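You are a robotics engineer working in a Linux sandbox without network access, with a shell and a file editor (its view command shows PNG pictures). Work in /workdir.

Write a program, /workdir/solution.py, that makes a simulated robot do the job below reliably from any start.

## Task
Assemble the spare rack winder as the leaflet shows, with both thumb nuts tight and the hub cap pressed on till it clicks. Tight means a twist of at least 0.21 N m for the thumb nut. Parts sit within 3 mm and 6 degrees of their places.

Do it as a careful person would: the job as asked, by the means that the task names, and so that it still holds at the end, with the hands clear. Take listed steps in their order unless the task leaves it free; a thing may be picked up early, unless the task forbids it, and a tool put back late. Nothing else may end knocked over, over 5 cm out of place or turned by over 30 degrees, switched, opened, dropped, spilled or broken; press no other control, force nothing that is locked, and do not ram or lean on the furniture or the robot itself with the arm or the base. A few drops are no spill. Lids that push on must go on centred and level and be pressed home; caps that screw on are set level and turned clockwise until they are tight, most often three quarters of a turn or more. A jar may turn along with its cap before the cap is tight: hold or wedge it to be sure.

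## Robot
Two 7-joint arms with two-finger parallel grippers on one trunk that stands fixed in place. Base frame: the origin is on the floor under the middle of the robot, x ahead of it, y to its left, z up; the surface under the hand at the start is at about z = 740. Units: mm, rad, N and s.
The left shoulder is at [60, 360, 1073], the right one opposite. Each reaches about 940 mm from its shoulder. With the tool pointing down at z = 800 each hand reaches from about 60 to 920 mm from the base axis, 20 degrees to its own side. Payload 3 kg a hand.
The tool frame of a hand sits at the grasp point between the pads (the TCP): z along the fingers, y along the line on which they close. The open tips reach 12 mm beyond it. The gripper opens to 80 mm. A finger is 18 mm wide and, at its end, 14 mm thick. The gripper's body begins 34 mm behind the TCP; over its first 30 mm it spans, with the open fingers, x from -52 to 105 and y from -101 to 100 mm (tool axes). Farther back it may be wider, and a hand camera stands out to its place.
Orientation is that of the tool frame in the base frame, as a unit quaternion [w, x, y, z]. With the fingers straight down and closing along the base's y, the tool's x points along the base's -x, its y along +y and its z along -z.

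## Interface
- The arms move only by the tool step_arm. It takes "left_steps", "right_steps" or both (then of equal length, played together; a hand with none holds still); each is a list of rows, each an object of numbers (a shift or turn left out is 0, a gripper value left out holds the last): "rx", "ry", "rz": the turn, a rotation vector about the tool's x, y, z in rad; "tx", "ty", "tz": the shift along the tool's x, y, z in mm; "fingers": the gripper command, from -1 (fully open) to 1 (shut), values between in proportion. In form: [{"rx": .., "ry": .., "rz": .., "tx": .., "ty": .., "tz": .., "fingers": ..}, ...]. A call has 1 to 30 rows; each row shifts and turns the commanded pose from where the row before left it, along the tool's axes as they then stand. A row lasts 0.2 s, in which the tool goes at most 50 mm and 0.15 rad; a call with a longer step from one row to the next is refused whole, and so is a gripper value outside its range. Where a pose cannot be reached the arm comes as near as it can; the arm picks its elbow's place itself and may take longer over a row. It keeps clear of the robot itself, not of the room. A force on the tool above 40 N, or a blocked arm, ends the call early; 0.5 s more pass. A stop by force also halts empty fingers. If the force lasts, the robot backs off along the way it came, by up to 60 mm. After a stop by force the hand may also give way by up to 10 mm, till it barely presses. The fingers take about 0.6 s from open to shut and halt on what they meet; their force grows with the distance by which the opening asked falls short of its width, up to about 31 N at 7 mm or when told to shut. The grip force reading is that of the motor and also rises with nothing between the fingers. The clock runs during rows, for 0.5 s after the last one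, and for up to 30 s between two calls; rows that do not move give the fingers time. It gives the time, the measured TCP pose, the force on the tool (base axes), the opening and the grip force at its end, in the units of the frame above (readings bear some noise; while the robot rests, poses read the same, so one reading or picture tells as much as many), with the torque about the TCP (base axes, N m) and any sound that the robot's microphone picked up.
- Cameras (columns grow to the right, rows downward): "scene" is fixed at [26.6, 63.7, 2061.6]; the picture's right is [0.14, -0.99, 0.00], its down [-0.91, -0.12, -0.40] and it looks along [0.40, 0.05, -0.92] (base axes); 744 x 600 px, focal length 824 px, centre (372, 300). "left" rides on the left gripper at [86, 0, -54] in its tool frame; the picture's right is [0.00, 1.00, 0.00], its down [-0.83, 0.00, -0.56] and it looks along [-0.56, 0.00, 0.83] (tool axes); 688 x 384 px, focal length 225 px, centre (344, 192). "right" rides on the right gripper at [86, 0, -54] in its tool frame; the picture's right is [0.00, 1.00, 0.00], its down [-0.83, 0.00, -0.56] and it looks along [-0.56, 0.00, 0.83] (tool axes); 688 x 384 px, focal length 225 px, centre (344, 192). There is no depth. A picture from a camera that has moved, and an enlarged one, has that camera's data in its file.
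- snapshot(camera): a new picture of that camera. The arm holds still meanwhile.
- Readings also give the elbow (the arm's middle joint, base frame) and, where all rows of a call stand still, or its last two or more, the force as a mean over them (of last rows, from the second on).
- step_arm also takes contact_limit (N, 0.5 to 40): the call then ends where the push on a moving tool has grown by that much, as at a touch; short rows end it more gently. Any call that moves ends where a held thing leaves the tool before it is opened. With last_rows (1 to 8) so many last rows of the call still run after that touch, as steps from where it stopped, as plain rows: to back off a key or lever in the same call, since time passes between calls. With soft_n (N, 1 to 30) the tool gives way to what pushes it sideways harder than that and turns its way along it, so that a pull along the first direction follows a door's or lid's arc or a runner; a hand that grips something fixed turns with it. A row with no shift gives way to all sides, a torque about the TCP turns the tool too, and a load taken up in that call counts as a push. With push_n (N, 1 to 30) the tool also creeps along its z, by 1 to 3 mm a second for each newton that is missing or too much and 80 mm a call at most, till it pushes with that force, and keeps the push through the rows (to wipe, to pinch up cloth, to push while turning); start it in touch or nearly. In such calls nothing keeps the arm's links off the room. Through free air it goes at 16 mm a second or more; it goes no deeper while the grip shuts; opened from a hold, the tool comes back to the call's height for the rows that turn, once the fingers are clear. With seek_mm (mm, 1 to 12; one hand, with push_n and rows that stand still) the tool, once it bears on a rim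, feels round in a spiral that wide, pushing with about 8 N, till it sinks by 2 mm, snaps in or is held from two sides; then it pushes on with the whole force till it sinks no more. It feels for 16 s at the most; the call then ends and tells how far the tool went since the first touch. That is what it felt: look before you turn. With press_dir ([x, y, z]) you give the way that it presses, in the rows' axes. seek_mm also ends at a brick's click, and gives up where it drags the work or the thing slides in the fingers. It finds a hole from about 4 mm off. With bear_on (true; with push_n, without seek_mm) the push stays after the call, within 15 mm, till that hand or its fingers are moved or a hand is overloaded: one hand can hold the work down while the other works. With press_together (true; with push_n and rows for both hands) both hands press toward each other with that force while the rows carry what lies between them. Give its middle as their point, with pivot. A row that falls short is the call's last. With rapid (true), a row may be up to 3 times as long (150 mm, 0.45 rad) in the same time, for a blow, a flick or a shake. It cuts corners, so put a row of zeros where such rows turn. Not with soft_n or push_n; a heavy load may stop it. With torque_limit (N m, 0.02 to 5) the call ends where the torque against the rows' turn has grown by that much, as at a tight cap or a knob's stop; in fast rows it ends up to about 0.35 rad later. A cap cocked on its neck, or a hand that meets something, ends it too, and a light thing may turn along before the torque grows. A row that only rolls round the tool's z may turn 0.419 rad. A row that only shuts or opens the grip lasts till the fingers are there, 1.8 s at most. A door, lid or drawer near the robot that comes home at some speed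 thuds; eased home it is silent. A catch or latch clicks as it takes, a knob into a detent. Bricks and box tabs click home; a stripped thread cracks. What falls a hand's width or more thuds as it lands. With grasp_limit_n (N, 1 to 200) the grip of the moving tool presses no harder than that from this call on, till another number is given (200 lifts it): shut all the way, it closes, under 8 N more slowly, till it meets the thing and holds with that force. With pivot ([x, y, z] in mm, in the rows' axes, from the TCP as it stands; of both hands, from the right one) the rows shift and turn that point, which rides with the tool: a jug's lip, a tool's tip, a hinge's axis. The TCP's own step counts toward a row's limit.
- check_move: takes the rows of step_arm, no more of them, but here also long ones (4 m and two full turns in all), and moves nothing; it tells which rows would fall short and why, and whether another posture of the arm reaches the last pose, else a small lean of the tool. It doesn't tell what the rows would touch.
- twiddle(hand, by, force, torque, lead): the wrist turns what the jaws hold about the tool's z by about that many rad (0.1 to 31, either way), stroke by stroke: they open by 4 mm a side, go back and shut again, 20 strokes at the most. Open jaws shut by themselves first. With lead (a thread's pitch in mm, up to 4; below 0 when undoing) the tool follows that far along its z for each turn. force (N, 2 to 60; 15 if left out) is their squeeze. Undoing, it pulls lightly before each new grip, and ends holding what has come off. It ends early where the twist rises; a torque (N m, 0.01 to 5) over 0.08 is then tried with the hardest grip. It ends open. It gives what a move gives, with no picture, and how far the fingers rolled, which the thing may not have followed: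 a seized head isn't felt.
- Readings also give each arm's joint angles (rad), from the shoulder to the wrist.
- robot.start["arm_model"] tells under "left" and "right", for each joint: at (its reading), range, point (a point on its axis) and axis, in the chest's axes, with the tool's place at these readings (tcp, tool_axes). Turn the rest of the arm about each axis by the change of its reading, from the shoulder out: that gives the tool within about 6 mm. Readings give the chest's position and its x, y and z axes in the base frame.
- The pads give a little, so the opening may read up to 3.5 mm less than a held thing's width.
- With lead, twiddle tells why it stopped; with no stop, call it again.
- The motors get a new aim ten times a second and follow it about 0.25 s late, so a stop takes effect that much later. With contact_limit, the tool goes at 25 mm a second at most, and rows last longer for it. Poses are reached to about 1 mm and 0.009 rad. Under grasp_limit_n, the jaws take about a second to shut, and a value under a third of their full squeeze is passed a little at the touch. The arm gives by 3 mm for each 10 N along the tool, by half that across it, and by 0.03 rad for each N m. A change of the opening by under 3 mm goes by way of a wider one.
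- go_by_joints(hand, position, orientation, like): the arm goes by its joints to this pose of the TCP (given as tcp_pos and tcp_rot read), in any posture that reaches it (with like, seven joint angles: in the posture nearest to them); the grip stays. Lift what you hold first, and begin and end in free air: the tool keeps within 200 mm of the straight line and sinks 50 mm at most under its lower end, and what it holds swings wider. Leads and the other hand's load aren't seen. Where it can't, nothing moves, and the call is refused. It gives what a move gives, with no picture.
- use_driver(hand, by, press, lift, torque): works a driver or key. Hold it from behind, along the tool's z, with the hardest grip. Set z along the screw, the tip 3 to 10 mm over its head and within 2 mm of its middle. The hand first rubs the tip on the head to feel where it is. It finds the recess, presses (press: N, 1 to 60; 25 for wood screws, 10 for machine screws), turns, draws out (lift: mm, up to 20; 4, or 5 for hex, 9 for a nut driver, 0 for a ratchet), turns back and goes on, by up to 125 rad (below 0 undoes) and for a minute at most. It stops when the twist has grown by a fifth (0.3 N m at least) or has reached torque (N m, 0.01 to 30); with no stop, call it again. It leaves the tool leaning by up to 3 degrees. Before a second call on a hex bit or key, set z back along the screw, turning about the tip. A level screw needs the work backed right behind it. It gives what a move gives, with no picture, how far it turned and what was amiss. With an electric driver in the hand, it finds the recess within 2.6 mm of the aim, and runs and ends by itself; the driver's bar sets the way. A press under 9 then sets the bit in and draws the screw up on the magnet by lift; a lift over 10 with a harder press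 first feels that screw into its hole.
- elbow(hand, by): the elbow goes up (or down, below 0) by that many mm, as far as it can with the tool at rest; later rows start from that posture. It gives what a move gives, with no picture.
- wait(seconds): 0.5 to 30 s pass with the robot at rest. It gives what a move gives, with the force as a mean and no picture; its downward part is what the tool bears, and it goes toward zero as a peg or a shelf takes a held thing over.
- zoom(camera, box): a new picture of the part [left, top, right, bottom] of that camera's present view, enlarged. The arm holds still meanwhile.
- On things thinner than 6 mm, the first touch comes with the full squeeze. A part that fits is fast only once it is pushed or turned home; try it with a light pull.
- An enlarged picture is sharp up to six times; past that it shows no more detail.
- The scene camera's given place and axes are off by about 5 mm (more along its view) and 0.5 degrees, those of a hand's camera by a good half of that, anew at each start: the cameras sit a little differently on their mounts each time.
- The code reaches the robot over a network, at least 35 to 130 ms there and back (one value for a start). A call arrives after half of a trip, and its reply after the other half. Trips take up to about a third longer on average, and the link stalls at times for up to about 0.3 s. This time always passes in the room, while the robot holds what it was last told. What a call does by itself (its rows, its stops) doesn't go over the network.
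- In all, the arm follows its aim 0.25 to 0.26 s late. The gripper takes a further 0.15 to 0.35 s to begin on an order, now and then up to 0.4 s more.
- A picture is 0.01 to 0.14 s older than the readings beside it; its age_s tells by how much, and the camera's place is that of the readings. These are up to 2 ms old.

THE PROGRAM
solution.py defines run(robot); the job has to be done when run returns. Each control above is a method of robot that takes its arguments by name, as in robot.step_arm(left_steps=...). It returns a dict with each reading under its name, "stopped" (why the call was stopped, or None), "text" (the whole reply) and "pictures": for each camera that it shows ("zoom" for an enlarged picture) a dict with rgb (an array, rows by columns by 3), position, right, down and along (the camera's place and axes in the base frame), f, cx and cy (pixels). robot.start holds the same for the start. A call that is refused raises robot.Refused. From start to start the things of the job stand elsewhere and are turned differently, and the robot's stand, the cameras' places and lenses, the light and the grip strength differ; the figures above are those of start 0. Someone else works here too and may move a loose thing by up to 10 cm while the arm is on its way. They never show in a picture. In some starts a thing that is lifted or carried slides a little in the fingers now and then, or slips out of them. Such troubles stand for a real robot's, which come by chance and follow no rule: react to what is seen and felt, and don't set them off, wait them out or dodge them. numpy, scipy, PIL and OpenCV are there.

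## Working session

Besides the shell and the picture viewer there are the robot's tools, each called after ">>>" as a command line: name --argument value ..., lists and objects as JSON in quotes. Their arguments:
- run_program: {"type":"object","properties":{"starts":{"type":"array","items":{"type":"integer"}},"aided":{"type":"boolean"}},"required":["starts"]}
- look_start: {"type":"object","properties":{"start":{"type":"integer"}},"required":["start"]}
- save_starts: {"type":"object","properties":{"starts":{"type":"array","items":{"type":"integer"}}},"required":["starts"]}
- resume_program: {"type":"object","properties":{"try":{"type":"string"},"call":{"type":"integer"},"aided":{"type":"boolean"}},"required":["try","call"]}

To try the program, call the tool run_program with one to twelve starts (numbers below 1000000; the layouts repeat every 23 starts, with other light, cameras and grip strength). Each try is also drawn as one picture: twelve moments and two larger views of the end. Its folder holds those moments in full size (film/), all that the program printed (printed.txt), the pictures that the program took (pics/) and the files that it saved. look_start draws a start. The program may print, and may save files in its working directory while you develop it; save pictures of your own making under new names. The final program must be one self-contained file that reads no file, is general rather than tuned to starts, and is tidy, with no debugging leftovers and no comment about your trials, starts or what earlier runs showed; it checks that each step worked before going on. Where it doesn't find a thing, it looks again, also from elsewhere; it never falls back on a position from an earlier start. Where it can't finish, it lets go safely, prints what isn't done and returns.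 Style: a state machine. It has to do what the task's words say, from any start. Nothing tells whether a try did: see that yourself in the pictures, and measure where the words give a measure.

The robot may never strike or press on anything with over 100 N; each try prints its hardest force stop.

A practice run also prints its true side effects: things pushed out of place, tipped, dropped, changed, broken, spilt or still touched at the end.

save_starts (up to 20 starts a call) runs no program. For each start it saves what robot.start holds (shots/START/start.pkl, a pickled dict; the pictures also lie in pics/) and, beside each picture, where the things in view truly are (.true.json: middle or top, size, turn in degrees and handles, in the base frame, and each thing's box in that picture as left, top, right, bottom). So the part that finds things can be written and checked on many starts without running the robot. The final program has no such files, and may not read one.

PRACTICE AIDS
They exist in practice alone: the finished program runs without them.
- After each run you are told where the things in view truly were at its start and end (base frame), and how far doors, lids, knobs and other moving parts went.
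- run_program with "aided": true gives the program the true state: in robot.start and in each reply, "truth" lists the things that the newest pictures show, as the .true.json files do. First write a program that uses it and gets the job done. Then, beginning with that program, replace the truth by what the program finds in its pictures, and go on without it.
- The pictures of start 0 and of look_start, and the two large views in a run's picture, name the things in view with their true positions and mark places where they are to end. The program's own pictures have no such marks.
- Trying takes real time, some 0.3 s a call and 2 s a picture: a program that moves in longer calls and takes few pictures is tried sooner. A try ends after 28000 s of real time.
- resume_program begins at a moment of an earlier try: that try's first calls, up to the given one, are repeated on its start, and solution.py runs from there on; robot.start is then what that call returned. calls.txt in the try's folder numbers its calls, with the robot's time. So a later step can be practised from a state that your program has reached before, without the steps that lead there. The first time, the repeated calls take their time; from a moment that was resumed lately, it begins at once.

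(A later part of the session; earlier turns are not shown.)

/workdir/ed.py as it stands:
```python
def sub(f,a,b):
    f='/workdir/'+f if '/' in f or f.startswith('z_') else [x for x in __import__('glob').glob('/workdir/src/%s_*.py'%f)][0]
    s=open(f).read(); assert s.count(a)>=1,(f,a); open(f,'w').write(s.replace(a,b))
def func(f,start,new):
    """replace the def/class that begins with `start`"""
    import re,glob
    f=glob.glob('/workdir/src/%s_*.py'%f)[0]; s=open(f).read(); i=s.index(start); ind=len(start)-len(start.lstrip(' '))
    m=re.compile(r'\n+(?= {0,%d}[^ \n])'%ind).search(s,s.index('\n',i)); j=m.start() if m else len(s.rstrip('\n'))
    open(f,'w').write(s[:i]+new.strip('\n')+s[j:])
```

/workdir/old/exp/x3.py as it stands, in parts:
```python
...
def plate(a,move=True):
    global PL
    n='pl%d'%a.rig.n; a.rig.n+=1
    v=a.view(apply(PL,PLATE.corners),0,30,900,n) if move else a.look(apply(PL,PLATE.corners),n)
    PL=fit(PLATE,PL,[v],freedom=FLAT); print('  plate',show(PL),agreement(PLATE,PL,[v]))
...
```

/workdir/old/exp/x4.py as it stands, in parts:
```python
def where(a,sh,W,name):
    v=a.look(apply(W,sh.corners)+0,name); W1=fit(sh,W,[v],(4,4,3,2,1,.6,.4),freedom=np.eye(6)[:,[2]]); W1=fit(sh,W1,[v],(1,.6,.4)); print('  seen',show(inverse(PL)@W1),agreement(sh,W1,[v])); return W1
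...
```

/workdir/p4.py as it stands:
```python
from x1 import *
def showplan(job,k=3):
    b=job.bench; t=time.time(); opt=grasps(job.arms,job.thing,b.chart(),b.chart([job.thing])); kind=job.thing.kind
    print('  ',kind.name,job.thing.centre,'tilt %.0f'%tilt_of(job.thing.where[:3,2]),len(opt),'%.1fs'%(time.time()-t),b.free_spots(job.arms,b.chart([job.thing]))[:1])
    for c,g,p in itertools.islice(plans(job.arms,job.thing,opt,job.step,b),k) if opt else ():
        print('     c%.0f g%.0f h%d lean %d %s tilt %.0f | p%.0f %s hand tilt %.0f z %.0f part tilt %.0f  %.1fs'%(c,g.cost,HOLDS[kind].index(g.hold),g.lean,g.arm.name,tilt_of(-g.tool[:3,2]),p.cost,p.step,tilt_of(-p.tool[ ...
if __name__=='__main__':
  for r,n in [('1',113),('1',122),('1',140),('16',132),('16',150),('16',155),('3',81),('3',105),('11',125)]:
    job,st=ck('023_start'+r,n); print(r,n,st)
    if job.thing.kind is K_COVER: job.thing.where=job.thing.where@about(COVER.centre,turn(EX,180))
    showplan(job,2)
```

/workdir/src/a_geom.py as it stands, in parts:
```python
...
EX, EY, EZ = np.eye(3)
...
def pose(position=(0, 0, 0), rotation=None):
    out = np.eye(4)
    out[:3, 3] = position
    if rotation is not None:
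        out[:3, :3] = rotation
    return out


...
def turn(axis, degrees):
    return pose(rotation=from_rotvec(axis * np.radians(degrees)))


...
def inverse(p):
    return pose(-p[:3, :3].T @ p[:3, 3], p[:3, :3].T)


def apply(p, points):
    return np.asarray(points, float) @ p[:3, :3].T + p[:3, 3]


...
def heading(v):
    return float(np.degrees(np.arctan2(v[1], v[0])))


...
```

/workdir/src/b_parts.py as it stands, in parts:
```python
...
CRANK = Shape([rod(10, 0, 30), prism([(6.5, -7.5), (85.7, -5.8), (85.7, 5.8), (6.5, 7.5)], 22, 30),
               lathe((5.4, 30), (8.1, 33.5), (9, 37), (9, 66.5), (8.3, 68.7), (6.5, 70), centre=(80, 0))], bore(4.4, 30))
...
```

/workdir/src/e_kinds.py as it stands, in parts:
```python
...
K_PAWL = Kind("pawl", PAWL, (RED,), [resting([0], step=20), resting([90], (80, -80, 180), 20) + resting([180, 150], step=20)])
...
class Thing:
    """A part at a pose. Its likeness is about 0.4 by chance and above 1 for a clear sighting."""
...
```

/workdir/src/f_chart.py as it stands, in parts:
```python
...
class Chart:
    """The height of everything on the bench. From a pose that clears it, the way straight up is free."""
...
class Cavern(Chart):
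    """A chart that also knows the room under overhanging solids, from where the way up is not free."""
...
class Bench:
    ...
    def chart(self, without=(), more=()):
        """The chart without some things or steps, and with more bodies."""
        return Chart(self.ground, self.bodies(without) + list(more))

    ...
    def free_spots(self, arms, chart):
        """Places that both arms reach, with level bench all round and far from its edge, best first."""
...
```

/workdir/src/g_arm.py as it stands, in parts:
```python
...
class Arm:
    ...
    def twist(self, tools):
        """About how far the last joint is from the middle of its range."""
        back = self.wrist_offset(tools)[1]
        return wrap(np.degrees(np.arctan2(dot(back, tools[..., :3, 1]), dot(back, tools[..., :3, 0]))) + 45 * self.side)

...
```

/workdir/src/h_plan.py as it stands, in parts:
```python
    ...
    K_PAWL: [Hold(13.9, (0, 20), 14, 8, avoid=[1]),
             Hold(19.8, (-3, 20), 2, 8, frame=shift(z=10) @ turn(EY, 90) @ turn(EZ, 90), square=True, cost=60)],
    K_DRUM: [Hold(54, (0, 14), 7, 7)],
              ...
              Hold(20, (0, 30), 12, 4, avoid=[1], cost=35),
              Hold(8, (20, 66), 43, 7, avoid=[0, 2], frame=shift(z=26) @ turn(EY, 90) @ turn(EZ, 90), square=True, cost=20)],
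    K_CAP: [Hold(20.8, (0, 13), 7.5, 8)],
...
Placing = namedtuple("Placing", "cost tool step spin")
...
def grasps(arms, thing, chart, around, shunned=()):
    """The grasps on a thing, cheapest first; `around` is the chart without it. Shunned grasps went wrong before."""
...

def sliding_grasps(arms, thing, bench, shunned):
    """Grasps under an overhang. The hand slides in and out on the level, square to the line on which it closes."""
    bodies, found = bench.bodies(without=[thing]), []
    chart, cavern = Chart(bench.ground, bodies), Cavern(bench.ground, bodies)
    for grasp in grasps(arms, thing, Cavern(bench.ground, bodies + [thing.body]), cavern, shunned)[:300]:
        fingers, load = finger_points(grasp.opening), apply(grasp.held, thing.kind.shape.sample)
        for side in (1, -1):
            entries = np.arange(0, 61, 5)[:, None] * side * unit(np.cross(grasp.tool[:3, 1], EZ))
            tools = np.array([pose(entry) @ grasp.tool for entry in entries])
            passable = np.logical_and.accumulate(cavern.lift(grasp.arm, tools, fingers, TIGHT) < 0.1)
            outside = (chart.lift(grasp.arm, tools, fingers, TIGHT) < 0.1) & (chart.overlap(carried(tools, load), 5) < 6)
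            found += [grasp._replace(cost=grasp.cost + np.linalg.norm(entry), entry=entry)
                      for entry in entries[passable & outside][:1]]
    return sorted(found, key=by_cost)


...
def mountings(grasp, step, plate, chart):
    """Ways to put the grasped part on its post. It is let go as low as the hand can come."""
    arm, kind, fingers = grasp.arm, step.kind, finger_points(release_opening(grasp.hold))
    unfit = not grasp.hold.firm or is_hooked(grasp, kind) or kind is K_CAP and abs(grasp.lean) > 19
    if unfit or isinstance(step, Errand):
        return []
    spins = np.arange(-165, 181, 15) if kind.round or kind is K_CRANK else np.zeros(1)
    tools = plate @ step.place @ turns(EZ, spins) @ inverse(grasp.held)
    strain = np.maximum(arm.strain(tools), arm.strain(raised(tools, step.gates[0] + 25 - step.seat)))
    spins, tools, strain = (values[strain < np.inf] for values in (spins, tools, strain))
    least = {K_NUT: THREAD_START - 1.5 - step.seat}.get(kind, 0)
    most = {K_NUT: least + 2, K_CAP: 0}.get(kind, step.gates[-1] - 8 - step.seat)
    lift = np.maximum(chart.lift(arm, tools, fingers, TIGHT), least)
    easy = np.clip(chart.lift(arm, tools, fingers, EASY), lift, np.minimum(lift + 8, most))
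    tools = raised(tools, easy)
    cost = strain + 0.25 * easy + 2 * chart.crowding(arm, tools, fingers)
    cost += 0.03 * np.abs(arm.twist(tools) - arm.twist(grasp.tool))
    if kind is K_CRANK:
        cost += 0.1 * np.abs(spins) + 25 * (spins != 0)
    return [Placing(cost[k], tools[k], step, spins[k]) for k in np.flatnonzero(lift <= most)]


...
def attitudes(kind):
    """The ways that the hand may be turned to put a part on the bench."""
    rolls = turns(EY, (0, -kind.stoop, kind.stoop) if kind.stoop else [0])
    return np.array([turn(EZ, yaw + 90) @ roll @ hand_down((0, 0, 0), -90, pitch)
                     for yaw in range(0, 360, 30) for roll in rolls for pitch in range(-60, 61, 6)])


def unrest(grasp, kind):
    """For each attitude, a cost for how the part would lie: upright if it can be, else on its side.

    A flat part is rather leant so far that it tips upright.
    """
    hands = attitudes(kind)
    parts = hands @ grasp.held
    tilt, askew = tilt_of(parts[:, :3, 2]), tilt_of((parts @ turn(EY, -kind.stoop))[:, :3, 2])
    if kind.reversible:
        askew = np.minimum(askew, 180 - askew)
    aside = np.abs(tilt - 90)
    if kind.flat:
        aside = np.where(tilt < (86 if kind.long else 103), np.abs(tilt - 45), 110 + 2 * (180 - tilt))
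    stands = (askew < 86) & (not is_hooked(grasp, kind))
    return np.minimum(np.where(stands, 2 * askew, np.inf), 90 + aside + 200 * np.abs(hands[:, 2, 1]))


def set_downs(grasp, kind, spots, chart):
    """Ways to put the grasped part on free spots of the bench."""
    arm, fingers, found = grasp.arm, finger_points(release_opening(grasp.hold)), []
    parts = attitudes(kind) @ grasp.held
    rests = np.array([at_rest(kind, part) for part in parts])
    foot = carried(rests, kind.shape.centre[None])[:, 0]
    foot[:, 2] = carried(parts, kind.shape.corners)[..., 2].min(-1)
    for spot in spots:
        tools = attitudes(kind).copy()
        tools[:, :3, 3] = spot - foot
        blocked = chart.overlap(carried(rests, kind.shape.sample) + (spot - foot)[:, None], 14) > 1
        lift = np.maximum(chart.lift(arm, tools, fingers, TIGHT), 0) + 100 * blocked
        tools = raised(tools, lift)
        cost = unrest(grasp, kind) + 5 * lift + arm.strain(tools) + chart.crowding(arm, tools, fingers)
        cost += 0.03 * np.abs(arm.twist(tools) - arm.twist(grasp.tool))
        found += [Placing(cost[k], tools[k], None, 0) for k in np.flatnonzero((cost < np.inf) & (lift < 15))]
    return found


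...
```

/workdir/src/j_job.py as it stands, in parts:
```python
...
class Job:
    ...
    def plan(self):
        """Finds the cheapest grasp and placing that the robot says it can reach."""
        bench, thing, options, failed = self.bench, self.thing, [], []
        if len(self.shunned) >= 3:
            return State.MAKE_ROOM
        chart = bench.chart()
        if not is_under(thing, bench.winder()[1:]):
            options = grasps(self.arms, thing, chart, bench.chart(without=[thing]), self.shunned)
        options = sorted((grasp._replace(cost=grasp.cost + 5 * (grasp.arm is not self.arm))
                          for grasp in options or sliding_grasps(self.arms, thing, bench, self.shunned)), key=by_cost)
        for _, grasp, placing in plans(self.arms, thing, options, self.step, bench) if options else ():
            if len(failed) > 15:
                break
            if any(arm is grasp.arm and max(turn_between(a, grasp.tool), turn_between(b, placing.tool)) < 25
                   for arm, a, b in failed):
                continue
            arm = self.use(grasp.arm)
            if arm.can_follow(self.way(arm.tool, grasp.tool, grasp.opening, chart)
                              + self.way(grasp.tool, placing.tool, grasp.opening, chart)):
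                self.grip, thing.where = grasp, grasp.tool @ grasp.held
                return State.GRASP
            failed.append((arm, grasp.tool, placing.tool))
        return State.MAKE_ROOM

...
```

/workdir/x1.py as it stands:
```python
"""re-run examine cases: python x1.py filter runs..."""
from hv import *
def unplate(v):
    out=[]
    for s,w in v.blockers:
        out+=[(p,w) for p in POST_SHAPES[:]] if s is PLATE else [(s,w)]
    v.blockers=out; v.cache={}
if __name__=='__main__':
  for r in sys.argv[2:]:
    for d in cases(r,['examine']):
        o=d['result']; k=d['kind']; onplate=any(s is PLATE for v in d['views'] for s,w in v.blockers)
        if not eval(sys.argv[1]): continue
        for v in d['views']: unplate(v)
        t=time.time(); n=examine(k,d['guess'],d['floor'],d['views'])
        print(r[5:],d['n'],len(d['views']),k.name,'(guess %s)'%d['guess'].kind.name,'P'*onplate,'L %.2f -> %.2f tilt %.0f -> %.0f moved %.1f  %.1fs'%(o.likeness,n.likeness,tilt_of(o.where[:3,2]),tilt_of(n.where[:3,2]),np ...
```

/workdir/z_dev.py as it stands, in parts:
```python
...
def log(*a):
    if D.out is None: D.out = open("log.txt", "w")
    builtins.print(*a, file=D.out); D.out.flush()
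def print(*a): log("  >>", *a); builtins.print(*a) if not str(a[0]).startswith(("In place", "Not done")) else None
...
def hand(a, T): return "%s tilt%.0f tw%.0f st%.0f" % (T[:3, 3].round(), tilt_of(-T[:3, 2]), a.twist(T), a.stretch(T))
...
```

```bash
cd /workdir && export OMP_NUM_THREADS=1 && cat > t.py <<'E'
from p4 import *
run=sys.argv[1]
ns=[int(l.split()[0]) for l in open('runs/%s/log.txt'%run) if ' PLAN [crank handle on' in l]
job,st=ck(run,ns[0]); b=job.bench; th=job.thing
spot=b.free_spots(job.arms,b.chart([th]))[0]
for yaw in range(0,360,30):
    W=turn(EZ,yaw)@turn(EX,90); W=pose(spot+10*EZ-apply(W,CRANK.centre)*(1,1,0))@W
    th.where=W; print('yaw',yaw,'axis',W[:2,2],end=''); showplan(job,1)
E
(timeout 280 python t.py 026_start252 > o1.txt &  timeout 280 python t.py 026_start239 > o2.txt; wait); cat o1.txt o2.txt | paste - - | sed 's/crank handle.*array//' | cut -c1-200
```

```text
yaw 0 axis [ 0. -1.]   ([431.,   1., 740.])]	     c160 g65 h1 lean -42 left tilt 48 | p15 None hand tilt 44 z 774 part tilt 16  7.8s
yaw 30 axis [ 0.5  -0.87]   ([431.,   1., 740.])]	     c190 g20 h3 lean 90 left tilt 0 | p90 None hand tilt 0 z 757 part tilt 90  9.1s
yaw 60 axis [ 0.87 -0.5 ]   ([431.,   1., 740.])]	     c171 g71 h1 lean 60 right tilt 30 | p20 None hand tilt 56 z 774 part tilt 17  8.2s
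yaw 90 axis [ 1. -0.]   ([431.,   1., 740.])]	     c172 g63 h1 lean -48 right tilt 42 | p29 None hand tilt 39 z 771 part tilt 20  8.1s
yaw 120 axis [0.87 0.5 ]   ([431.,   1., 740.])]	     c160 g65 h1 lean -42 right tilt 48 | p15 None hand tilt 44 z 774 part tilt 16  8.4s
yaw 150 axis [0.5  0.87]   ([431.,   1., 740.])]	     c160 g65 h1 lean -42 right tilt 48 | p15 None hand tilt 44 z 774 part tilt 16  9.6s
yaw 180 axis [0. 1.]   ([431.,   1., 740.])]	     c161 g65 h1 lean -42 right tilt 48 | p16 None hand tilt 44 z 774 part tilt 16  9.8s
yaw 210 axis [-0.5   0.87]   ([431.,   1., 740.])]	     c161 g65 h1 lean -42 right tilt 48 | p16 None hand tilt 44 z 774 part tilt 16  9.5s
yaw 240 axis [-0.87  0.5 ]   ([431.,   1., 740.])]	     c161 g65 h1 lean -42 right tilt 48 | p15 None hand tilt 44 z 774 part tilt 16  10.5s
yaw 270 axis [-1.  0.]   ([431.,   1., 740.])]	     c161 g65 h1 lean -42 right tilt 48 | p16 None hand tilt 44 z 774 part tilt 16  9.6s
yaw 300 axis [-0.87 -0.5 ]   ([431.,   1., 740.])]	     c162 g65 h1 lean -42 left tilt 48 | p17 None hand tilt 44 z 774 part tilt 16  10.9s
yaw 330 axis [-0.5  -0.87]   ([431.,   1., 740.])]	     c161 g65 h1 lean -42 left tilt 48 | p16 None hand tilt 44 z 774 part tilt 16  10.6s
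yaw 0 axis [ 0. -1.]   ([491.,   1., 740.])]	     c160 g65 h1 lean -42 left tilt 48 | p15 None hand tilt 44 z 774 part tilt 16  8.4s
yaw 30 axis [ 0.5  -0.87]   ([491.,   1., 740.])]	     c164 g63 h1 lean 60 right tilt 30 | p21 None hand tilt 56 z 773 part tilt 17  8.9s
yaw 60 axis [ 0.87 -0.5 ]   ([491.,   1., 740.])]	     c161 g66 h1 lean -42 right tilt 48 | p15 None hand tilt 44 z 774 part tilt 16  8.6s
yaw 90 axis [ 1. -0.]   ([491.,   1., 740.])]	     c161 g65 h1 lean -42 left tilt 48 | p16 None hand tilt 44 z 774 part tilt 16  8.6s
yaw 120 axis [0.87 0.5 ]   ([491.,   1., 740.])]	     c160 g65 h1 lean -42 left tilt 48 | p15 None hand tilt 44 z 774 part tilt 16  8.9s
yaw 150 axis [0.5  0.87]   ([491.,   1., 740.])]	     c161 g66 h1 lean -42 right tilt 48 | p15 None hand tilt 44 z 774 part tilt 16  9.7s
yaw 180 axis [0. 1.]   ([491.,   1., 740.])]	     c161 g65 h1 lean -42 right tilt 48 | p15 None hand tilt 44 z 774 part tilt 16  8.9s
yaw 210 axis [-0.5   0.87]   ([491.,   1., 740.])]	     c160 g65 h1 lean -42 right tilt 48 | p15 None hand tilt 44 z 774 part tilt 16  9.4s
yaw 240 axis [-0.87  0.5 ]   ([491.,   1., 740.])]	     c160 g65 h1 lean -42 right tilt 48 | p15 None hand tilt 44 z 774 part tilt 16  10.0s
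yaw 270 axis [-1.  0.]   ([491.,   1., 740.])]	     c160 g65 h1 lean -42 right tilt 48 | p15 None hand tilt 44 z 774 part tilt 16  10.3s
yaw 300 axis [-0.87 -0.5 ]   ([491.,   1., 740.])]	     c160 g65 h1 lean -42 left tilt 48 | p15 None hand tilt 44 z 774 part tilt 16  10.7s
yaw 330 axis [-0.5  -0.87]   ([491.,   1., 740.])]	     c160 g65 h1 lean -42 left tilt 48 | p15 None hand tilt 44 z 774 part tilt 16  11.5s
```

```bash
cd /workdir && export OMP_NUM_THREADS=1 && cat > e.py <<'E'
from ed import *
sub('h','''    stands = (askew < 86) & (not''','''    stands = (askew < (22 if kind.stoop else 86)) & (not''')
sub('h','square=True, cost=20)],','square=True, cost=60)],')
sub('h','''    """Ways to put the grasped part on free spots of the bench."""''','''    """Ways to put the grasped part on free spots of the bench, if possible not just as it lay before."""''')
sub('h','''    for spot in spots:
        tools = attitudes(kind).copy()''','''    before = Thing(kind, grasp.tool @ grasp.held)
    unturned = parts[:, :3, 2] @ before.where[:3, 2] > 0.7
    for spot in spots:
        tools = attitudes(kind).copy()''')
sub('h','''        cost += 0.03 * np.abs(arm.twist(tools) - arm.twist(grasp.tool))
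        found += [Placing(cost[k], tools[k], None, 0)''','''        cost += 0.03 * np.abs(arm.twist(tools) - arm.twist(grasp.tool))
        cost += 40 * (unturned & (parts[:, 2, 2] < 0.5)) * (np.linalg.norm((spot - before.centre)[:2]) < 40)
        found += [Placing(cost[k], tools[k], None, 0)''')
# sliding grasps for mounted parts too
sub('h','''def sliding_grasps(arms, thing, bench, shunned):''','''def sliding_grasps(arms, thing, ground, bodies, shunned):''')
sub('h','''    bodies, found = bench.bodies(without=[thing]), []
    chart, cavern = Chart(bench.ground, bodies), Cavern(bench.ground, bodies)
    for grasp in grasps(arms, thing, Cavern(bench.ground, bodies + [thing.body]), cavern, shunned)[:300]:''',
'''    chart, cavern, found = Chart(ground, bodies), Cavern(ground, bodies), []
    for grasp in grasps(arms, thing, Cavern(ground, bodies + [thing.body]), cavern, shunned)[:300]:''')
sub('j','''        options = sorted((grasp._replace(cost=grasp.cost + 5 * (grasp.arm is not self.arm))
                          for grasp in options or sliding_grasps(self.arms, thing, bench, self.shunned)), key=by_cost)''',
'''        options = options or sliding_grasps(self.arms, thing, bench.ground, bench.bodies([thing]), self.shunned)
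        options = sorted((grasp._replace(cost=grasp.cost + 5 * (grasp.arm is not self.arm)) for grasp in options),
                         key=by_cost)''')
E
python e.py; cat > t2.py <<'E'
from p4 import *
for run,n in (('026_start240',188),('026_start239',None),('026_start232',None)):
    if n is None: n=[int(l.split()[0]) for l in open('runs/%s/log.txt'%run) if ' CHECK [pawl' in l][-1]
    job,st=ck(run,n); b=job.bench; step=job.step; th=Thing(K_PAWL,b.plate@b.mounted[step])
    print(run,b.plate[:2,3],heading(b.plate[:3,0]),len(grasps(job.arms,th,b.chart(),b.chart([step]))))
    bodies=b.bodies([step]); G=grasps(job.arms,th,Cavern(b.ground,bodies+[th.body]),Cavern(b.ground,bodies)); print(len(G))
    t=time.time(); S=sliding_grasps(job.arms,th,b.ground,bodies,[]); print('  ',len(S),'%.1fs'%(time.time()-t))
    for g in G[:3]+S[:4]: print('    c%.0f'%g.cost,g.arm.name,'lean',g.lean,'op',g.opening,g.entry,hand(g.arm,g.tool),(inverse(b.plate)@g.tool)[:3,1:].T.round(2).tolist())
E
python t2.py; sed -i 's/range(0,360,30)/(15,30,45)/' t.py; python t.py 026_start252
```

```text
026_start240 [716.18  17.78] -89.85634482579081 0
106
   74 0.9s
    c40 right lean 30.0 op 29.9 [0. 0. 0.] [682. -32. 773.] tilt30 tw100 st553 [[1.0, -0.04, -0.0], [0.02, 0.5, -0.87], [49.83, -33.9, 32.89]]
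    c40 left lean 30.0 op 29.9 [0. 0. 0.] [682. -32. 773.] tilt30 tw-100 st584 [[1.0, -0.04, -0.0], [0.02, 0.5, -0.87], [49.83, -33.9, 32.89]]
    c40 right lean 30.0 op 29.9 [0. 0. 0.] [682. -32. 773.] tilt30 tw100 st553 [[1.0, -0.04, -0.0], [0.02, 0.5, -0.87], [49.83, -33.91, 32.89]]
    c70 right lean 30.0 op 29.9 [-29.98   1.17   0.  ] [682. -32. 773.] tilt30 tw100 st553 [[1.0, -0.04, -0.0], [0.02, 0.5, -0.87], [49.83, -33.9, 32.89]]
    c70 left lean 30.0 op 29.9 [-29.98   1.17   0.  ] [682. -32. 773.] tilt30 tw-100 st584 [[1.0, -0.04, -0.0], [0.02, 0.5, -0.87], [49.83, -33.9, 32.89]]
    c70 right lean 30.0 op 29.9 [-29.98   1.17   0.  ] [682. -32. 773.] tilt30 tw100 st553 [[1.0, -0.04, -0.0], [0.02, 0.5, -0.87], [49.83, -33.91, 32.89]]
    c70 left lean 30.0 op 29.9 [-29.98   1.17   0.  ] [682. -32. 773.] tilt30 tw-100 st584 [[1.0, -0.04, -0.0], [0.02, 0.5, -0.87], [49.83, -33.91, 32.89]]
026_start239 [714.49 -31.3 ] -89.39789209991162 0
94
   70 0.8s
    c40 left lean 30.0 op 29.9 [0. 0. 0.] [681. -82. 773.] tilt30 tw-95 st613 [[1.0, -0.03, 0.0], [0.01, 0.5, -0.87], [49.91, -33.91, 32.89]]
    c40 left lean 30.0 op 29.9 [0. 0. 0.] [681. -82. 773.] tilt30 tw-95 st613 [[1.0, -0.03, 0.0], [0.01, 0.5, -0.87], [49.91, -33.91, 32.89]]
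    c41 right lean 30.0 op 29.9 [0. 0. 0.] [681. -82. 773.] tilt30 tw105 st528 [[1.0, -0.03, 0.0], [0.01, 0.5, -0.87], [49.91, -33.91, 32.89]]
    c65 left lean 30.0 op 29.9 [-25.    0.4   0. ] [681. -82. 773.] tilt30 tw-95 st613 [[1.0, -0.03, 0.0], [0.01, 0.5, -0.87], [49.91, -33.91, 32.89]]
    c65 left lean 30.0 op 29.9 [-25.    0.4   0. ] [681. -82. 773.] tilt30 tw-95 st613 [[1.0, -0.03, 0.0], [0.01, 0.5, -0.87], [49.91, -33.91, 32.89]]
    c66 right lean 30.0 op 29.9 [-25.    0.4   0. ] [681. -82. 773.] tilt30 tw105 st528 [[1.0, -0.03, 0.0], [0.01, 0.5, -0.87], [49.91, -33.91, 32.89]]
    c66 right lean 30.0 op 29.9 [-25.    0.4   0. ] [681. -82. 773.] tilt30 tw105 st528 [[1.0, -0.03, 0.0], [0.01, 0.5, -0.87], [49.91, -33.91, 32.89]]
026_start232 [616.12 -30.79] -89.8829633227063 0
86
   56 0.9s
    c41 left lean 18.0 op 29.9 [0. 0. 0.] [584. -81. 773.] tilt18 tw-96 st559 [[1.0, -0.08, -0.0], [0.02, 0.31, -0.95], [49.86, -32.48, 32.85]]
    c41 right lean 18.0 op 29.9 [0. 0. 0.] [584. -81. 773.] tilt18 tw99 st468 [[1.0, -0.08, -0.0], [0.02, 0.31, -0.95], [49.86, -32.48, 32.85]]
    c41 left lean 24.0 op 29.9 [0. 0. 0.] [583. -81. 773.] tilt24 tw-95 st547 [[1.0, -0.08, -0.0], [0.03, 0.41, -0.91], [49.79, -33.26, 33.22]]
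    c67 left lean 30.0 op 29.9 [-24.92   1.98   0.  ] [582. -81. 773.] tilt30 tw-93 st538 [[1.0, -0.08, -0.0], [0.04, 0.5, -0.87], [49.73, -34.0, 32.88]]
    c67 right lean 30.0 op 29.9 [-24.92   1.98   0.  ] [582. -81. 773.] tilt30 tw96 st449 [[1.0, -0.08, -0.0], [0.04, 0.5, -0.87], [49.73, -34.0, 32.88]]
    c68 left lean 30.0 op 29.9 [-24.92   1.98   0.  ] [582. -81. 773.] tilt30 tw-93 st538 [[1.0, -0.08, -0.0], [0.04, 0.5, -0.87], [49.73, -34.0, 32.88]]
    c68 right lean 30.0 op 29.9 [-24.92   1.98   0.  ] [582. -81. 773.] tilt30 tw96 st449 [[1.0, -0.08, -0.0], [0.04, 0.5, -0.87], [49.73, -34.0, 32.88]]
yaw 15 axis [ 0.26 -0.97]   crank handle [431.   1. 750.] tilt 90 1600 1.9s [array([431.,   1., 740.])]
     c169 g74 h1 lean -42 left tilt 48 | p15 None hand tilt 44 z 774 part tilt 16  10.1s
yaw 30 axis [ 0.5  -0.87]   crank handle [431.   1. 750.] tilt 90 1622 2.2s [array([431.,   1., 740.])]
     c202 g81 h1 lean 72 right tilt 18 | p42 None hand tilt 61 z 774 part tilt 20  10.4s
yaw 45 axis [ 0.71 -0.71]   crank handle [431.   1. 750.] tilt 90 2112 2.4s [array([431.,   1., 740.])]
     c185 g70 h1 lean 66 right tilt 24 | p36 None hand tilt 56 z 770 part tilt 20  9.4s
```

```bash
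cd /workdir && export OMP_NUM_THREADS=1 && cat src/a_geom.py src/c_view.py
```

```text
"""Assembles the spare rack winder.

The hand cameras are calibrated on the wall plate and the bench is surveyed. Then a state machine (class Job)
takes the leaflet's steps in order: look closely, plan a grasp, pick, put on, and check by sight.
"""
import functools
import itertools
import re
from collections import namedtuple
from enum import Enum

import cv2
import numpy as np
from scipy import ndimage
from scipy.linalg import block_diag
from scipy.spatial import ConvexHull
from scipy.spatial.transform import Rotation

# --------------------------------------------------------------------------
# Poses (4 x 4 matrices, mm; angles in degrees unless a rotation vector)
# --------------------------------------------------------------------------

EX, EY, EZ = np.eye(3)


def unit(v):
    return v / np.maximum(np.linalg.norm(v, axis=-1, keepdims=True), 1e-9)


def pose(position=(0, 0, 0), rotation=None):
    out = np.eye(4)
    out[:3, 3] = position
    if rotation is not None:
        out[:3, :3] = rotation
    return out


def from_rotvec(v):
    return cv2.Rodrigues(np.array(v, float))[0]


def to_rotvec(rotation):
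    return Rotation.from_matrix(rotation[:3, :3]).as_rotvec()


def turn(axis, degrees):
    return pose(rotation=from_rotvec(axis * np.radians(degrees)))


def shift(x=0.0, y=0.0, z=0.0):
    return pose((x, y, z))


def inverse(p):
    return pose(-p[:3, :3].T @ p[:3, 3], p[:3, :3].T)


def apply(p, points):
    return np.asarray(points, float) @ p[:3, :3].T + p[:3, 3]


def angle_between(a, b):
    return float(np.degrees(np.arccos(np.clip(unit(a) @ unit(b), -1, 1))))


def heading(v):
    return float(np.degrees(np.arctan2(v[1], v[0])))


def wrap(degrees, period=360.0):
    return (degrees + period / 2) % period - period / 2


def swing(a, b):
    """The smallest rotation that takes direction a to direction b."""
    axis = np.cross(a, b)
    if np.linalg.norm(axis) < 1e-9:
        axis = np.cross(a, EX if abs(a[0]) < 0.9 else EY)
    return turn(unit(axis), angle_between(a, b))


def about(point, rotation):
    """A rotation about a point."""
    return pose(point) @ rotation @ pose(-np.asarray(point, float))


def turn_between(a, b):
    """The angle of the rotation from one pose to another."""
    return float(np.degrees(np.arccos(np.clip(((a[:3, :3] * b[:3, :3]).sum() - 1) / 2, -1, 1))))


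def lattice(*axes):
    return np.array(list(itertools.product(*axes)), float)


def hand_down(position, yaw=0.0, pitch=0.0):
    """Fingers down; at yaw 0 the camera is on the robot's side; pitch raises the camera."""
    return pose(position) @ turn(EZ, yaw) @ turn(EY, 180 + pitch)


# --------------------------------------------------------------------------
# Shapes
# --------------------------------------------------------------------------

def polar(radii, degrees, centre=(0, 0)):
    a = np.radians(degrees)
    return np.stack([radii * np.cos(a), radii * np.sin(a)], 1) + centre


def circle(radius, centre=(0, 0), count=36):
    return polar(radius, np.arange(count) * 360 / count, centre)


def toothed(count, profile):
    """An outline that repeats the profile's (share of the pitch, radius) corners."""
    share, radius = np.array(profile, float).T
    return polar(np.tile(radius, count), ((np.arange(count)[:, None] + share) * 360 / count).ravel())


def oblong(x0, x1, y0, y1, radius=0.0):
    corners = [(x1 - radius, y1 - radius), (x0 + radius, y1 - radius),
               (x0 + radius, y0 + radius), (x1 - radius, y0 + radius)]
    if not radius:
        return np.array(corners, float)
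    return np.vstack([polar(radius, 90 * k + np.linspace(0, 90, 7), c) for k, c in enumerate(corners)])


def at_height(outline, z):
    return np.column_stack([outline, np.full(len(outline), float(z))])


class Solid:
    """A body lofted through (outline, height) rings; `core` is a convex outline inside it."""

    def __init__(self, *rings, core=None):
        self.rings = np.array([at_height(outline, z) for outline, z in rings])
        self.corners = self.rings.reshape(-1, 3)
        inner = self.corners if core is None else np.vstack([at_height(core, rings[k][1]) for k in (0, -1)])
        self.planes = np.unique(ConvexHull(inner).equations.round(4), axis=0)

    def edges(self):
        """Each edge as start, end and the normals of the two faces that meet in it."""
        lo, ahead = self.rings, np.roll(self.rings, -1, 1)
        sides = unit(np.cross(ahead[:-1] - lo[:-1], lo[1:] - lo[:-1]))
        lid = np.broadcast_to(EZ, sides[:1].shape)
        faces = np.concatenate([-lid, sides, lid])
        around = (lo, ahead, faces[:-1], faces[1:])
        upward = (lo[:-1], lo[1:], np.roll(sides, 1, 1), sides)
        return [np.vstack([a.reshape(-1, 3), b.reshape(-1, 3)]) for a, b in zip(around, upward)]


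def prism(outline, z0, z1, core=None):
    return Solid((outline, z0), (outline, z1), core=core)


def lathe(*profile, centre=(0, 0)):
    return Solid(*[(circle(radius, centre), z) for radius, z in profile])


def rod(radius, z0, z1, centre=(0, 0)):
    return lathe((radius, z0), (radius, z1), centre=centre)


class Shape:
    """Solids, and outlines drawn on their level faces as (outline, height, +1 on top or -1 below)."""

    def __init__(self, solids, marks=(), spacing=1.2):
        self.solids = solids
        self.corners = np.vstack([s.corners for s in solids] or [at_height(outline, z) for outline, z, _ in marks])
        self.centre = (self.corners.min(0) + self.corners.max(0)) / 2
        self.radius = np.linalg.norm(self.corners - self.centre, axis=1).max()
        edges = [s.edges() for s in solids]
        for outline, z, side in marks:
            ring = at_height(outline, z)
            normal = np.broadcast_to(side * EZ, ring.shape)
            edges.append([ring, np.roll(ring, -1, 0), normal, normal])
        start, end, n1, n2 = (np.vstack(column) for column in zip(*edges))
        length = np.linalg.norm(end - start, axis=1)
        count = np.maximum(1, np.round(length / spacing)).astype(int)
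        edge = np.repeat(np.arange(len(start)), count)
        along = np.concatenate([(np.arange(n) + 0.5) / n for n in count])
        bend = (n1 * n2).sum(1)
        points = start[edge] + along[:, None] * (end - start)[edge]
        keep = np.ones(len(points), bool)
        for s in solids:
            keep &= (points @ s.planes[:, :3].T + s.planes[:, 3]).max(1) > -0.1
        edge, self.points = edge[keep], points[keep]
        self.tangents = unit(end - start)[edge]
        self.n1, self.n2 = n1[edge], n2[edge]
        self.sharp = ((bend < 0.8) | (np.abs(n1[:, 2]) + np.abs(n2[:, 2]) == 2))[edge]
        self.weights = (length / count / spacing)[edge]
        self.sample = self.points[::len(self.points) // 150 + 1]

    def hides(self, points, eye):
        """Which of the points (own axes) lie behind this shape as seen from the eye."""
        hidden = np.zeros(len(points), bool)
        for s in self.solids:
            outside = points @ s.planes[:, :3].T + (s.planes[:, 3] + 0.15)
            rate = (eye - points) @ s.planes[:, :3].T
            t = -outside / np.where(np.abs(rate) < 1e-9, 1e-9, rate)
            enter = np.where(rate < 0, t, 0).max(1)
            leave = np.where(rate >= 0, t, 1).min(1)
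            hidden |= np.maximum(enter, 0) < leave
        return hidden

    def visible(self, eye, most=2000):
        """Indices of the edge points that show from the eye (own axes), thinned to a number."""
        sight = eye - self.points
        f1, f2 = (np.einsum("ij,ij->i", n, sight) > 0 for n in (self.n1, self.n2))
        index = np.flatnonzero((f1 != f2) | (self.sharp & f1))
        if len(index) > most:
            index = index[np.argsort(index * 0.618034 % 1)[:most]]
        return index[~self.hides(self.points[index], eye)]
# --------------------------------------------------------------------------
# Pictures and the fitting of shapes to their edges
# --------------------------------------------------------------------------

FLAT = np.eye(6)[:, [0, 1, 5]]


def sample(image, uv):
    """Interpolated values of an image at pixel coordinates of any array shape."""
    flat = (uv.reshape(-1, 2) - 0.5).astype(np.float32)
    rows = -(-len(flat) // 1024)
    grid = np.resize(flat, (rows * 1024, 2)).reshape(rows, 1024, 2)
    out = cv2.remap(image, grid, None, cv2.INTER_LINEAR, borderMode=cv2.BORDER_REPLICATE)
    return out.reshape(rows * 1024, -1)[:len(flat)].reshape(uv.shape[:-1] + image.shape[2:])


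def camera_pose(picture):
    axes = np.array([picture[k] for k in ("right", "down", "along")], float).T
    return pose(picture["position"], Rotation.from_matrix(axes).as_matrix())


# Materials by their two log colour ratios, less those of the wooden bench.
WOOD, BEIGE, GREEN, GOLD, RED, BLUE, GREY, STEEL, OTHER, DARK, UNSEEN, EDGE = range(12)
PALETTE = [(WOOD, 0, 0), (WOOD, 0, 0.06), (BEIGE, -0.115, -0.08), (GREEN, -0.46, -0.11), (GREEN, -0.36, -0.13),
           (GOLD, 0.05, 0.45), (GOLD, -0.1, 0.35), (RED, 0.5, -0.15), (BLUE, -0.55, -0.78), (GREY, -0.17, -0.22),
           (GREY, -0.2, -0.3), (STEEL, -0.27, -0.35), (OTHER, -0.48, -0.48)]


class Camera:
    """A camera: its pose in the frame that carries it, its lens, and the colour it gives the bench."""

    def __init__(self, link, name, carrier):
        picture = link.now["pictures"][name]
        self.link, self.name, self.mount = link, name, inverse(carrier) @ camera_pose(picture)
        self.f, self.middle = picture["f"], np.array([picture["cx"], picture["cy"]], float)
        self.wood, self.calibrated = None, False

    def snapshot(self, carrier, blockers):
        return View(self.link.call("snapshot", camera=self.name)["pictures"][self.name], self, carrier, blockers)

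    def zoom(self, carrier, shape, where, margin, bodies=()):
        """An enlarged view of a shape with a margin (mm) round it, among bodies that may hide it."""
        eye, points = carrier @ self.mount, apply(where, shape.sample)
        local = apply(inverse(eye), (points[:, None] + margin * np.vstack([np.eye(3), -np.eye(3)])).reshape(-1, 3))
        uv = self.middle + self.f * local[:, :2] / np.maximum(local[:, 2:], 20)
        low = np.clip(uv.min(0), 0, 2 * self.middle - 30)
        high = np.clip(uv.max(0), low + 30, 2 * self.middle)
        reply = self.link.call("zoom", camera=self.name, box=np.r_[low, high].astype(int).tolist())
        blockers = [(body, at) for body, at in bodies if body in (FINGER, PALM)
                    or body.hides(apply(inverse(at), points), apply(inverse(at), eye[:3, 3])).any()]
        return View(reply["pictures"]["zoom"], self, carrier, blockers)

    def learn_wood(self, views):
        """Takes the commonest colour on the near half of the bench for that of its wood."""
        near = lattice(range(380, 580, 8), range(-450, 551, 8), [TABLE])
        self.wood = np.median(np.vstack([sample(view.colours(1.2), view.project(near))[view.shows(near)]
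                                         for view in views]), 0)
        pixels = np.vstack([view.colours(1.2)[::4, ::4].reshape(-1, 3) for view in views])
        for _ in range(2):
            alike = pixels[np.abs(pixels - self.wood)[:, 1:].max(1) < 0.08]
            self.wood = np.median(alike, 0)
        self.wood = np.median(alike[alike[:, 0] > self.wood[0]], 0)


class View:
    """One picture. `blockers` are (shape, pose) pairs that may hide what is looked for."""

    def __init__(self, picture, camera, tool, blockers=()):
        self.rgb, self.camera, self.tool = np.asarray(picture["rgb"]), camera, tool
        self.f, self.middle = picture["f"], np.array([picture["cx"], picture["cy"]], float)
        self.size = np.array(self.rgb.shape[1::-1])
        self.blockers, self.cache = list(blockers), {}

    @property
    def pose(self):
        return self.tool @ self.camera.mount

    @property
    def eye(self):
        return self.pose[:3, 3]

    def project(self, points):
        local = apply(inverse(self.pose), points)
        return self.middle + self.f * local[..., :2] / np.maximum(local[..., 2:], 1e-3)

    def ray(self, uv):
        return unit(self.pose[:3, :3] @ np.append((np.asarray(uv) - self.middle) / self.f, 1))

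    def scale(self, point):
        """Pixels to the millimetre at a point."""
        return self.f / max(apply(inverse(self.pose), point)[2], 1.0)

    def shows(self, points, margin=2):
        uv = self.project(points)
        seen = ((uv > margin) & (uv < self.size - margin)).all(-1) & (np.linalg.norm(points - self.eye, axis=-1) > 40)
        for shape, where in self.blockers:
            back = inverse(where)
            seen[seen] = ~shape.hides(apply(back, points[seen]), apply(back, self.eye))
        return seen

    def colours(self, blur=0.7):
        """Log brightness and two log colour ratios, which shadows leave nearly alone."""
        key = ("colours", blur)
        if key not in self.cache:
            r, g, b = cv2.split(np.log(cv2.GaussianBlur(self.rgb.astype(np.float32), (0, 0), blur) + 10))
            self.cache[key] = cv2.merge([(r + g + b) / 3, r - g, g - b])
        return self.cache[key]

    def silhouette(self, things):
        """A mask of the pixels that the (shape, pose) pairs cover."""
        mask = np.zeros(self.rgb.shape[:2], np.uint8)
        for shape, where in things:
            for solid in shape.solids:
                uv = np.clip(self.project(apply(where, solid.corners)), -8000, 8000) - 0.5
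                cv2.fillConvexPoly(mask, cv2.convexHull(np.int32(uv * 4)), 1, shift=2)
        return mask

    def materials(self):
        """The material at each pixel."""
        if "materials" not in self.cache:
            light, a, b = cv2.split(self.colours(1.2) - self.camera.wood)
            nearest = np.argmin([2 * (a - pa) ** 2 + (b - pb) ** 2 for _, pa, pb in PALETTE], 0)
            label = np.uint8([entry[0] for entry in PALETTE])[nearest]
            label[np.isin(label, (GREY, STEEL)) & (light < -0.75) | (label <= BEIGE) & (light < -1.1)] = DARK
            label[cv2.dilate(self.silhouette(self.blockers), np.ones((9, 9))) > 0] = UNSEEN
            self.cache["materials"] = label
        return self.cache["materials"]

    def grain(self, blur):
        """The local edge direction as (cos, sin) of its doubled angle, short where edges are faint."""
        key = ("grain", blur)
        if key not in self.cache:
            image = self.colours(0.7 if blur < 2 else 1.2) * np.float32([1, 2, 2])
            gx, gy = (cv2.Sobel(image, cv2.CV_32F, *d, scale=1 / 8) for d in ((1, 0), (0, 1)))
            xx, xy, yy = ((a * b).sum(2) for a, b in ((gx, gx), (gx, gy), (gy, gy)))
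            level = xx + yy + 4 * np.median(xx + yy) + 2e-4
            field = cv2.merge([(xx - yy) / level, 2 * xy / level]).astype(np.float32)
            self.cache[key] = cv2.GaussianBlur(field, (0, 0), blur)
        return self.cache[key]


def trace(shape, where, view, most=600):
    """The shape's visible edge points in a view: places, pixels, unit normals and weights."""
    index = shape.visible(apply(inverse(where), view.eye), most)
    points = apply(where, shape.points[index])
    seen = view.shows(points)
    index, points = index[seen], points[seen]
    uv = view.project(points)
    step = view.project(points + 0.1 * shape.tangents[index] @ where[:3, :3].T) - uv
    length = np.linalg.norm(step, axis=1) / (0.1 * view.scale(apply(where, shape.centre)))
    return points, uv, unit(step[:, ::-1] * (1, -1)), shape.weights[index] * np.minimum(length, 1)


def find_edges(view, uv, normals, reach):
    """For each pixel, how far along its normal the likeliest edge lies, and how clear it is (0..1)."""
    stride = max(0.7, reach / 10)
    offsets = np.arange(-int(reach / stride) - 2, int(reach / stride) + 3) * stride
    image = view.colours(0.7 if stride < 1.2 else 1.2)
    line = uv[:, None] + offsets[:, None] * normals[:, None]
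    side = 1.5 * normals[:, None, ::-1] * (1, -1)
    profile = sum(sample(image, line + k * side) for k in (-1, 0, 1)) * (np.float32([1, 2, 2]) / 3)
    slope = np.linalg.norm(profile[:, 2:] - profile[:, :-2], axis=2)
    left, mid, right = slope[:, :-2], slope[:, 1:-1], slope[:, 2:]
    clear = mid / (mid + 0.12)
    merit = np.where((mid >= left) & (mid >= right), clear, 0) * np.exp(-(offsets[2:-2] / reach) ** 2)
    pick = np.arange(len(uv)), merit.argmax(1)
    fine = 0.5 * (right[pick] - left[pick]) / np.maximum(2 * mid[pick] - left[pick] - right[pick], 1e-6)
    return offsets[2:-2][pick[1]] + stride * np.clip(fine, -1, 1), np.where(merit[pick] > 0, clear[pick], 0)


def edge_equations(shape, where, view, reach):
    """Linear equations (mm) for the edges' misfit: points, their push directions, misfits, weights."""
    points, uv, normals, weights = trace(shape, where, view)
    if len(points) < 5:
        return np.zeros((0, 3)), np.zeros((0, 3)), np.zeros(0), np.zeros(0)
    scale = view.scale(apply(where, shape.centre))
    window = max(reach * scale, 2.0)
    offset, clear = find_edges(view, uv, normals, window)
    local = apply(inverse(view.pose), points)
    push = np.column_stack([normals, -(normals * local[:, :2]).sum(1) / local[:, 2]]) @ view.pose[:3, :3].T
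    size = np.linalg.norm(push, axis=1)
    weights = weights * clear ** 2 / (1 + (offset / (0.35 * window)) ** 2)
    return points, push / size[:, None], offset * local[:, 2] / view.f / size, weights


def moved(where, step, pivot):
    """The pose after a small step (shift, rotation vector) about a pivot."""
    return pose(step[:3]) @ about(pivot, pose(rotation=from_rotvec(step[3:]))) @ where


def fit(shape, where, views, reaches, freedom=np.eye(6), doubt=np.inf, pivot=None):
    """Draws a pose onto the edges in the views, looking as far as each of the reaches (mm) in turn.

    The columns of `freedom` are the steps allowed; `doubt` is how far the given pose may be off along each.
    """
    own_pivot = shape.centre if pivot is None else apply(inverse(where), pivot)
    damping = freedom.T @ np.diag([0.3] * 3 + [0.3 * shape.radius ** 2] * 3) @ freedom
    gone = np.zeros(freedom.shape[1])
    spring = (0.6 / (gone + doubt)) ** 2
    for reach in reaches:
        pivot = apply(where, own_pivot)
        points, push, misfit, weights = (np.concatenate(column) for column in zip(
            *[edge_equations(shape, where, view, reach) for view in views]))
        rows = np.hstack([push, np.cross(points - pivot, push)]) @ freedom
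        normal = rows.T @ (rows * weights[:, None]) + damping + np.diag(spring)
        step = np.linalg.solve(normal, rows.T @ (weights * misfit) - spring * gone)
        where, gone = moved(where, freedom @ step, pivot), gone + step
    return where


def calibrate(shape, where, views, reaches):
    """Fits the cameras' mounts together with the pose of a shape that lies flat on the bench."""
    cameras = list(dict.fromkeys(view.camera for view in views))
    for reach in reaches:
        size = 3 + 6 * len(cameras)
        normal, right = np.eye(size) * 0.3, np.zeros(size)
        for view in views:
            points, push, misfit, weights = edge_equations(shape, where, view, reach)
            rows, at, axes = np.zeros((len(points), size)), 3 + 6 * cameras.index(view.camera), view.pose[:3, :3]
            rows[:, :3] = np.hstack([push, np.cross(points - where[:3, 3], push) / 50]) @ FLAT
            rows[:, at:at + 6] = -np.hstack([push @ axes, np.cross(points - view.eye, push) @ axes / 400])
            normal += rows.T @ (rows * weights[:, None])
            right += rows.T @ (weights * misfit)
        step = np.linalg.solve(normal, right)
        where = moved(where, FLAT @ (step[:3] / (1, 1, 50)), where[:3, 3])
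        for camera, change in zip(cameras, step[3:].reshape(-1, 6)):
            camera.mount = camera.mount @ pose(change[:3], from_rotvec(change[3:] / 400))
    return where


def doubled(normals):
    x, y = normals.T
    return np.column_stack([x * x - y * y, 2 * x * y])


def agreement(shape, where, views, blur=0.8):
    """How well the shape's edges lie on edges of the same direction: about 0 by chance, 1 at best."""
    total = weight = 0.0
    for view in views:
        _, uv, normals, weights = trace(shape, where, view)
        if len(uv):
            total += weights @ (sample(view.grain(blur), uv) * doubled(normals)).sum(1)
            weight += weights.sum()
    return total / (weight + 5)


def best_of(scored, count):
    """The poses with the highest scores among (score, pose) pairs."""
    return [where for _, where in sorted(scored, key=lambda entry: -entry[0])[:count]]


def best_shift(shape, where, views, shifts, blur):
    """The best agreement over some shifts of the pose, and that pose; blur is in mm."""
    centre = apply(where, shape.centre)
    total, weight = np.zeros(len(shifts)), 2.0
    for view in views:
        _, uv, normals, weights = trace(shape, where, view, 110)
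        if len(uv):
            offsets = view.project(centre + shifts) - view.project(centre)
            grain = view.grain(2 ** round(np.log2(max(blur * view.scale(centre), 1))))
            found = sample(grain, uv + offsets[:, None]).reshape(len(shifts), -1)
            total += found @ (doubled(normals) * weights[:, None]).ravel()
            weight += weights.sum()
    return total.max() / weight, pose(shifts[total.argmax()]) @ where
```

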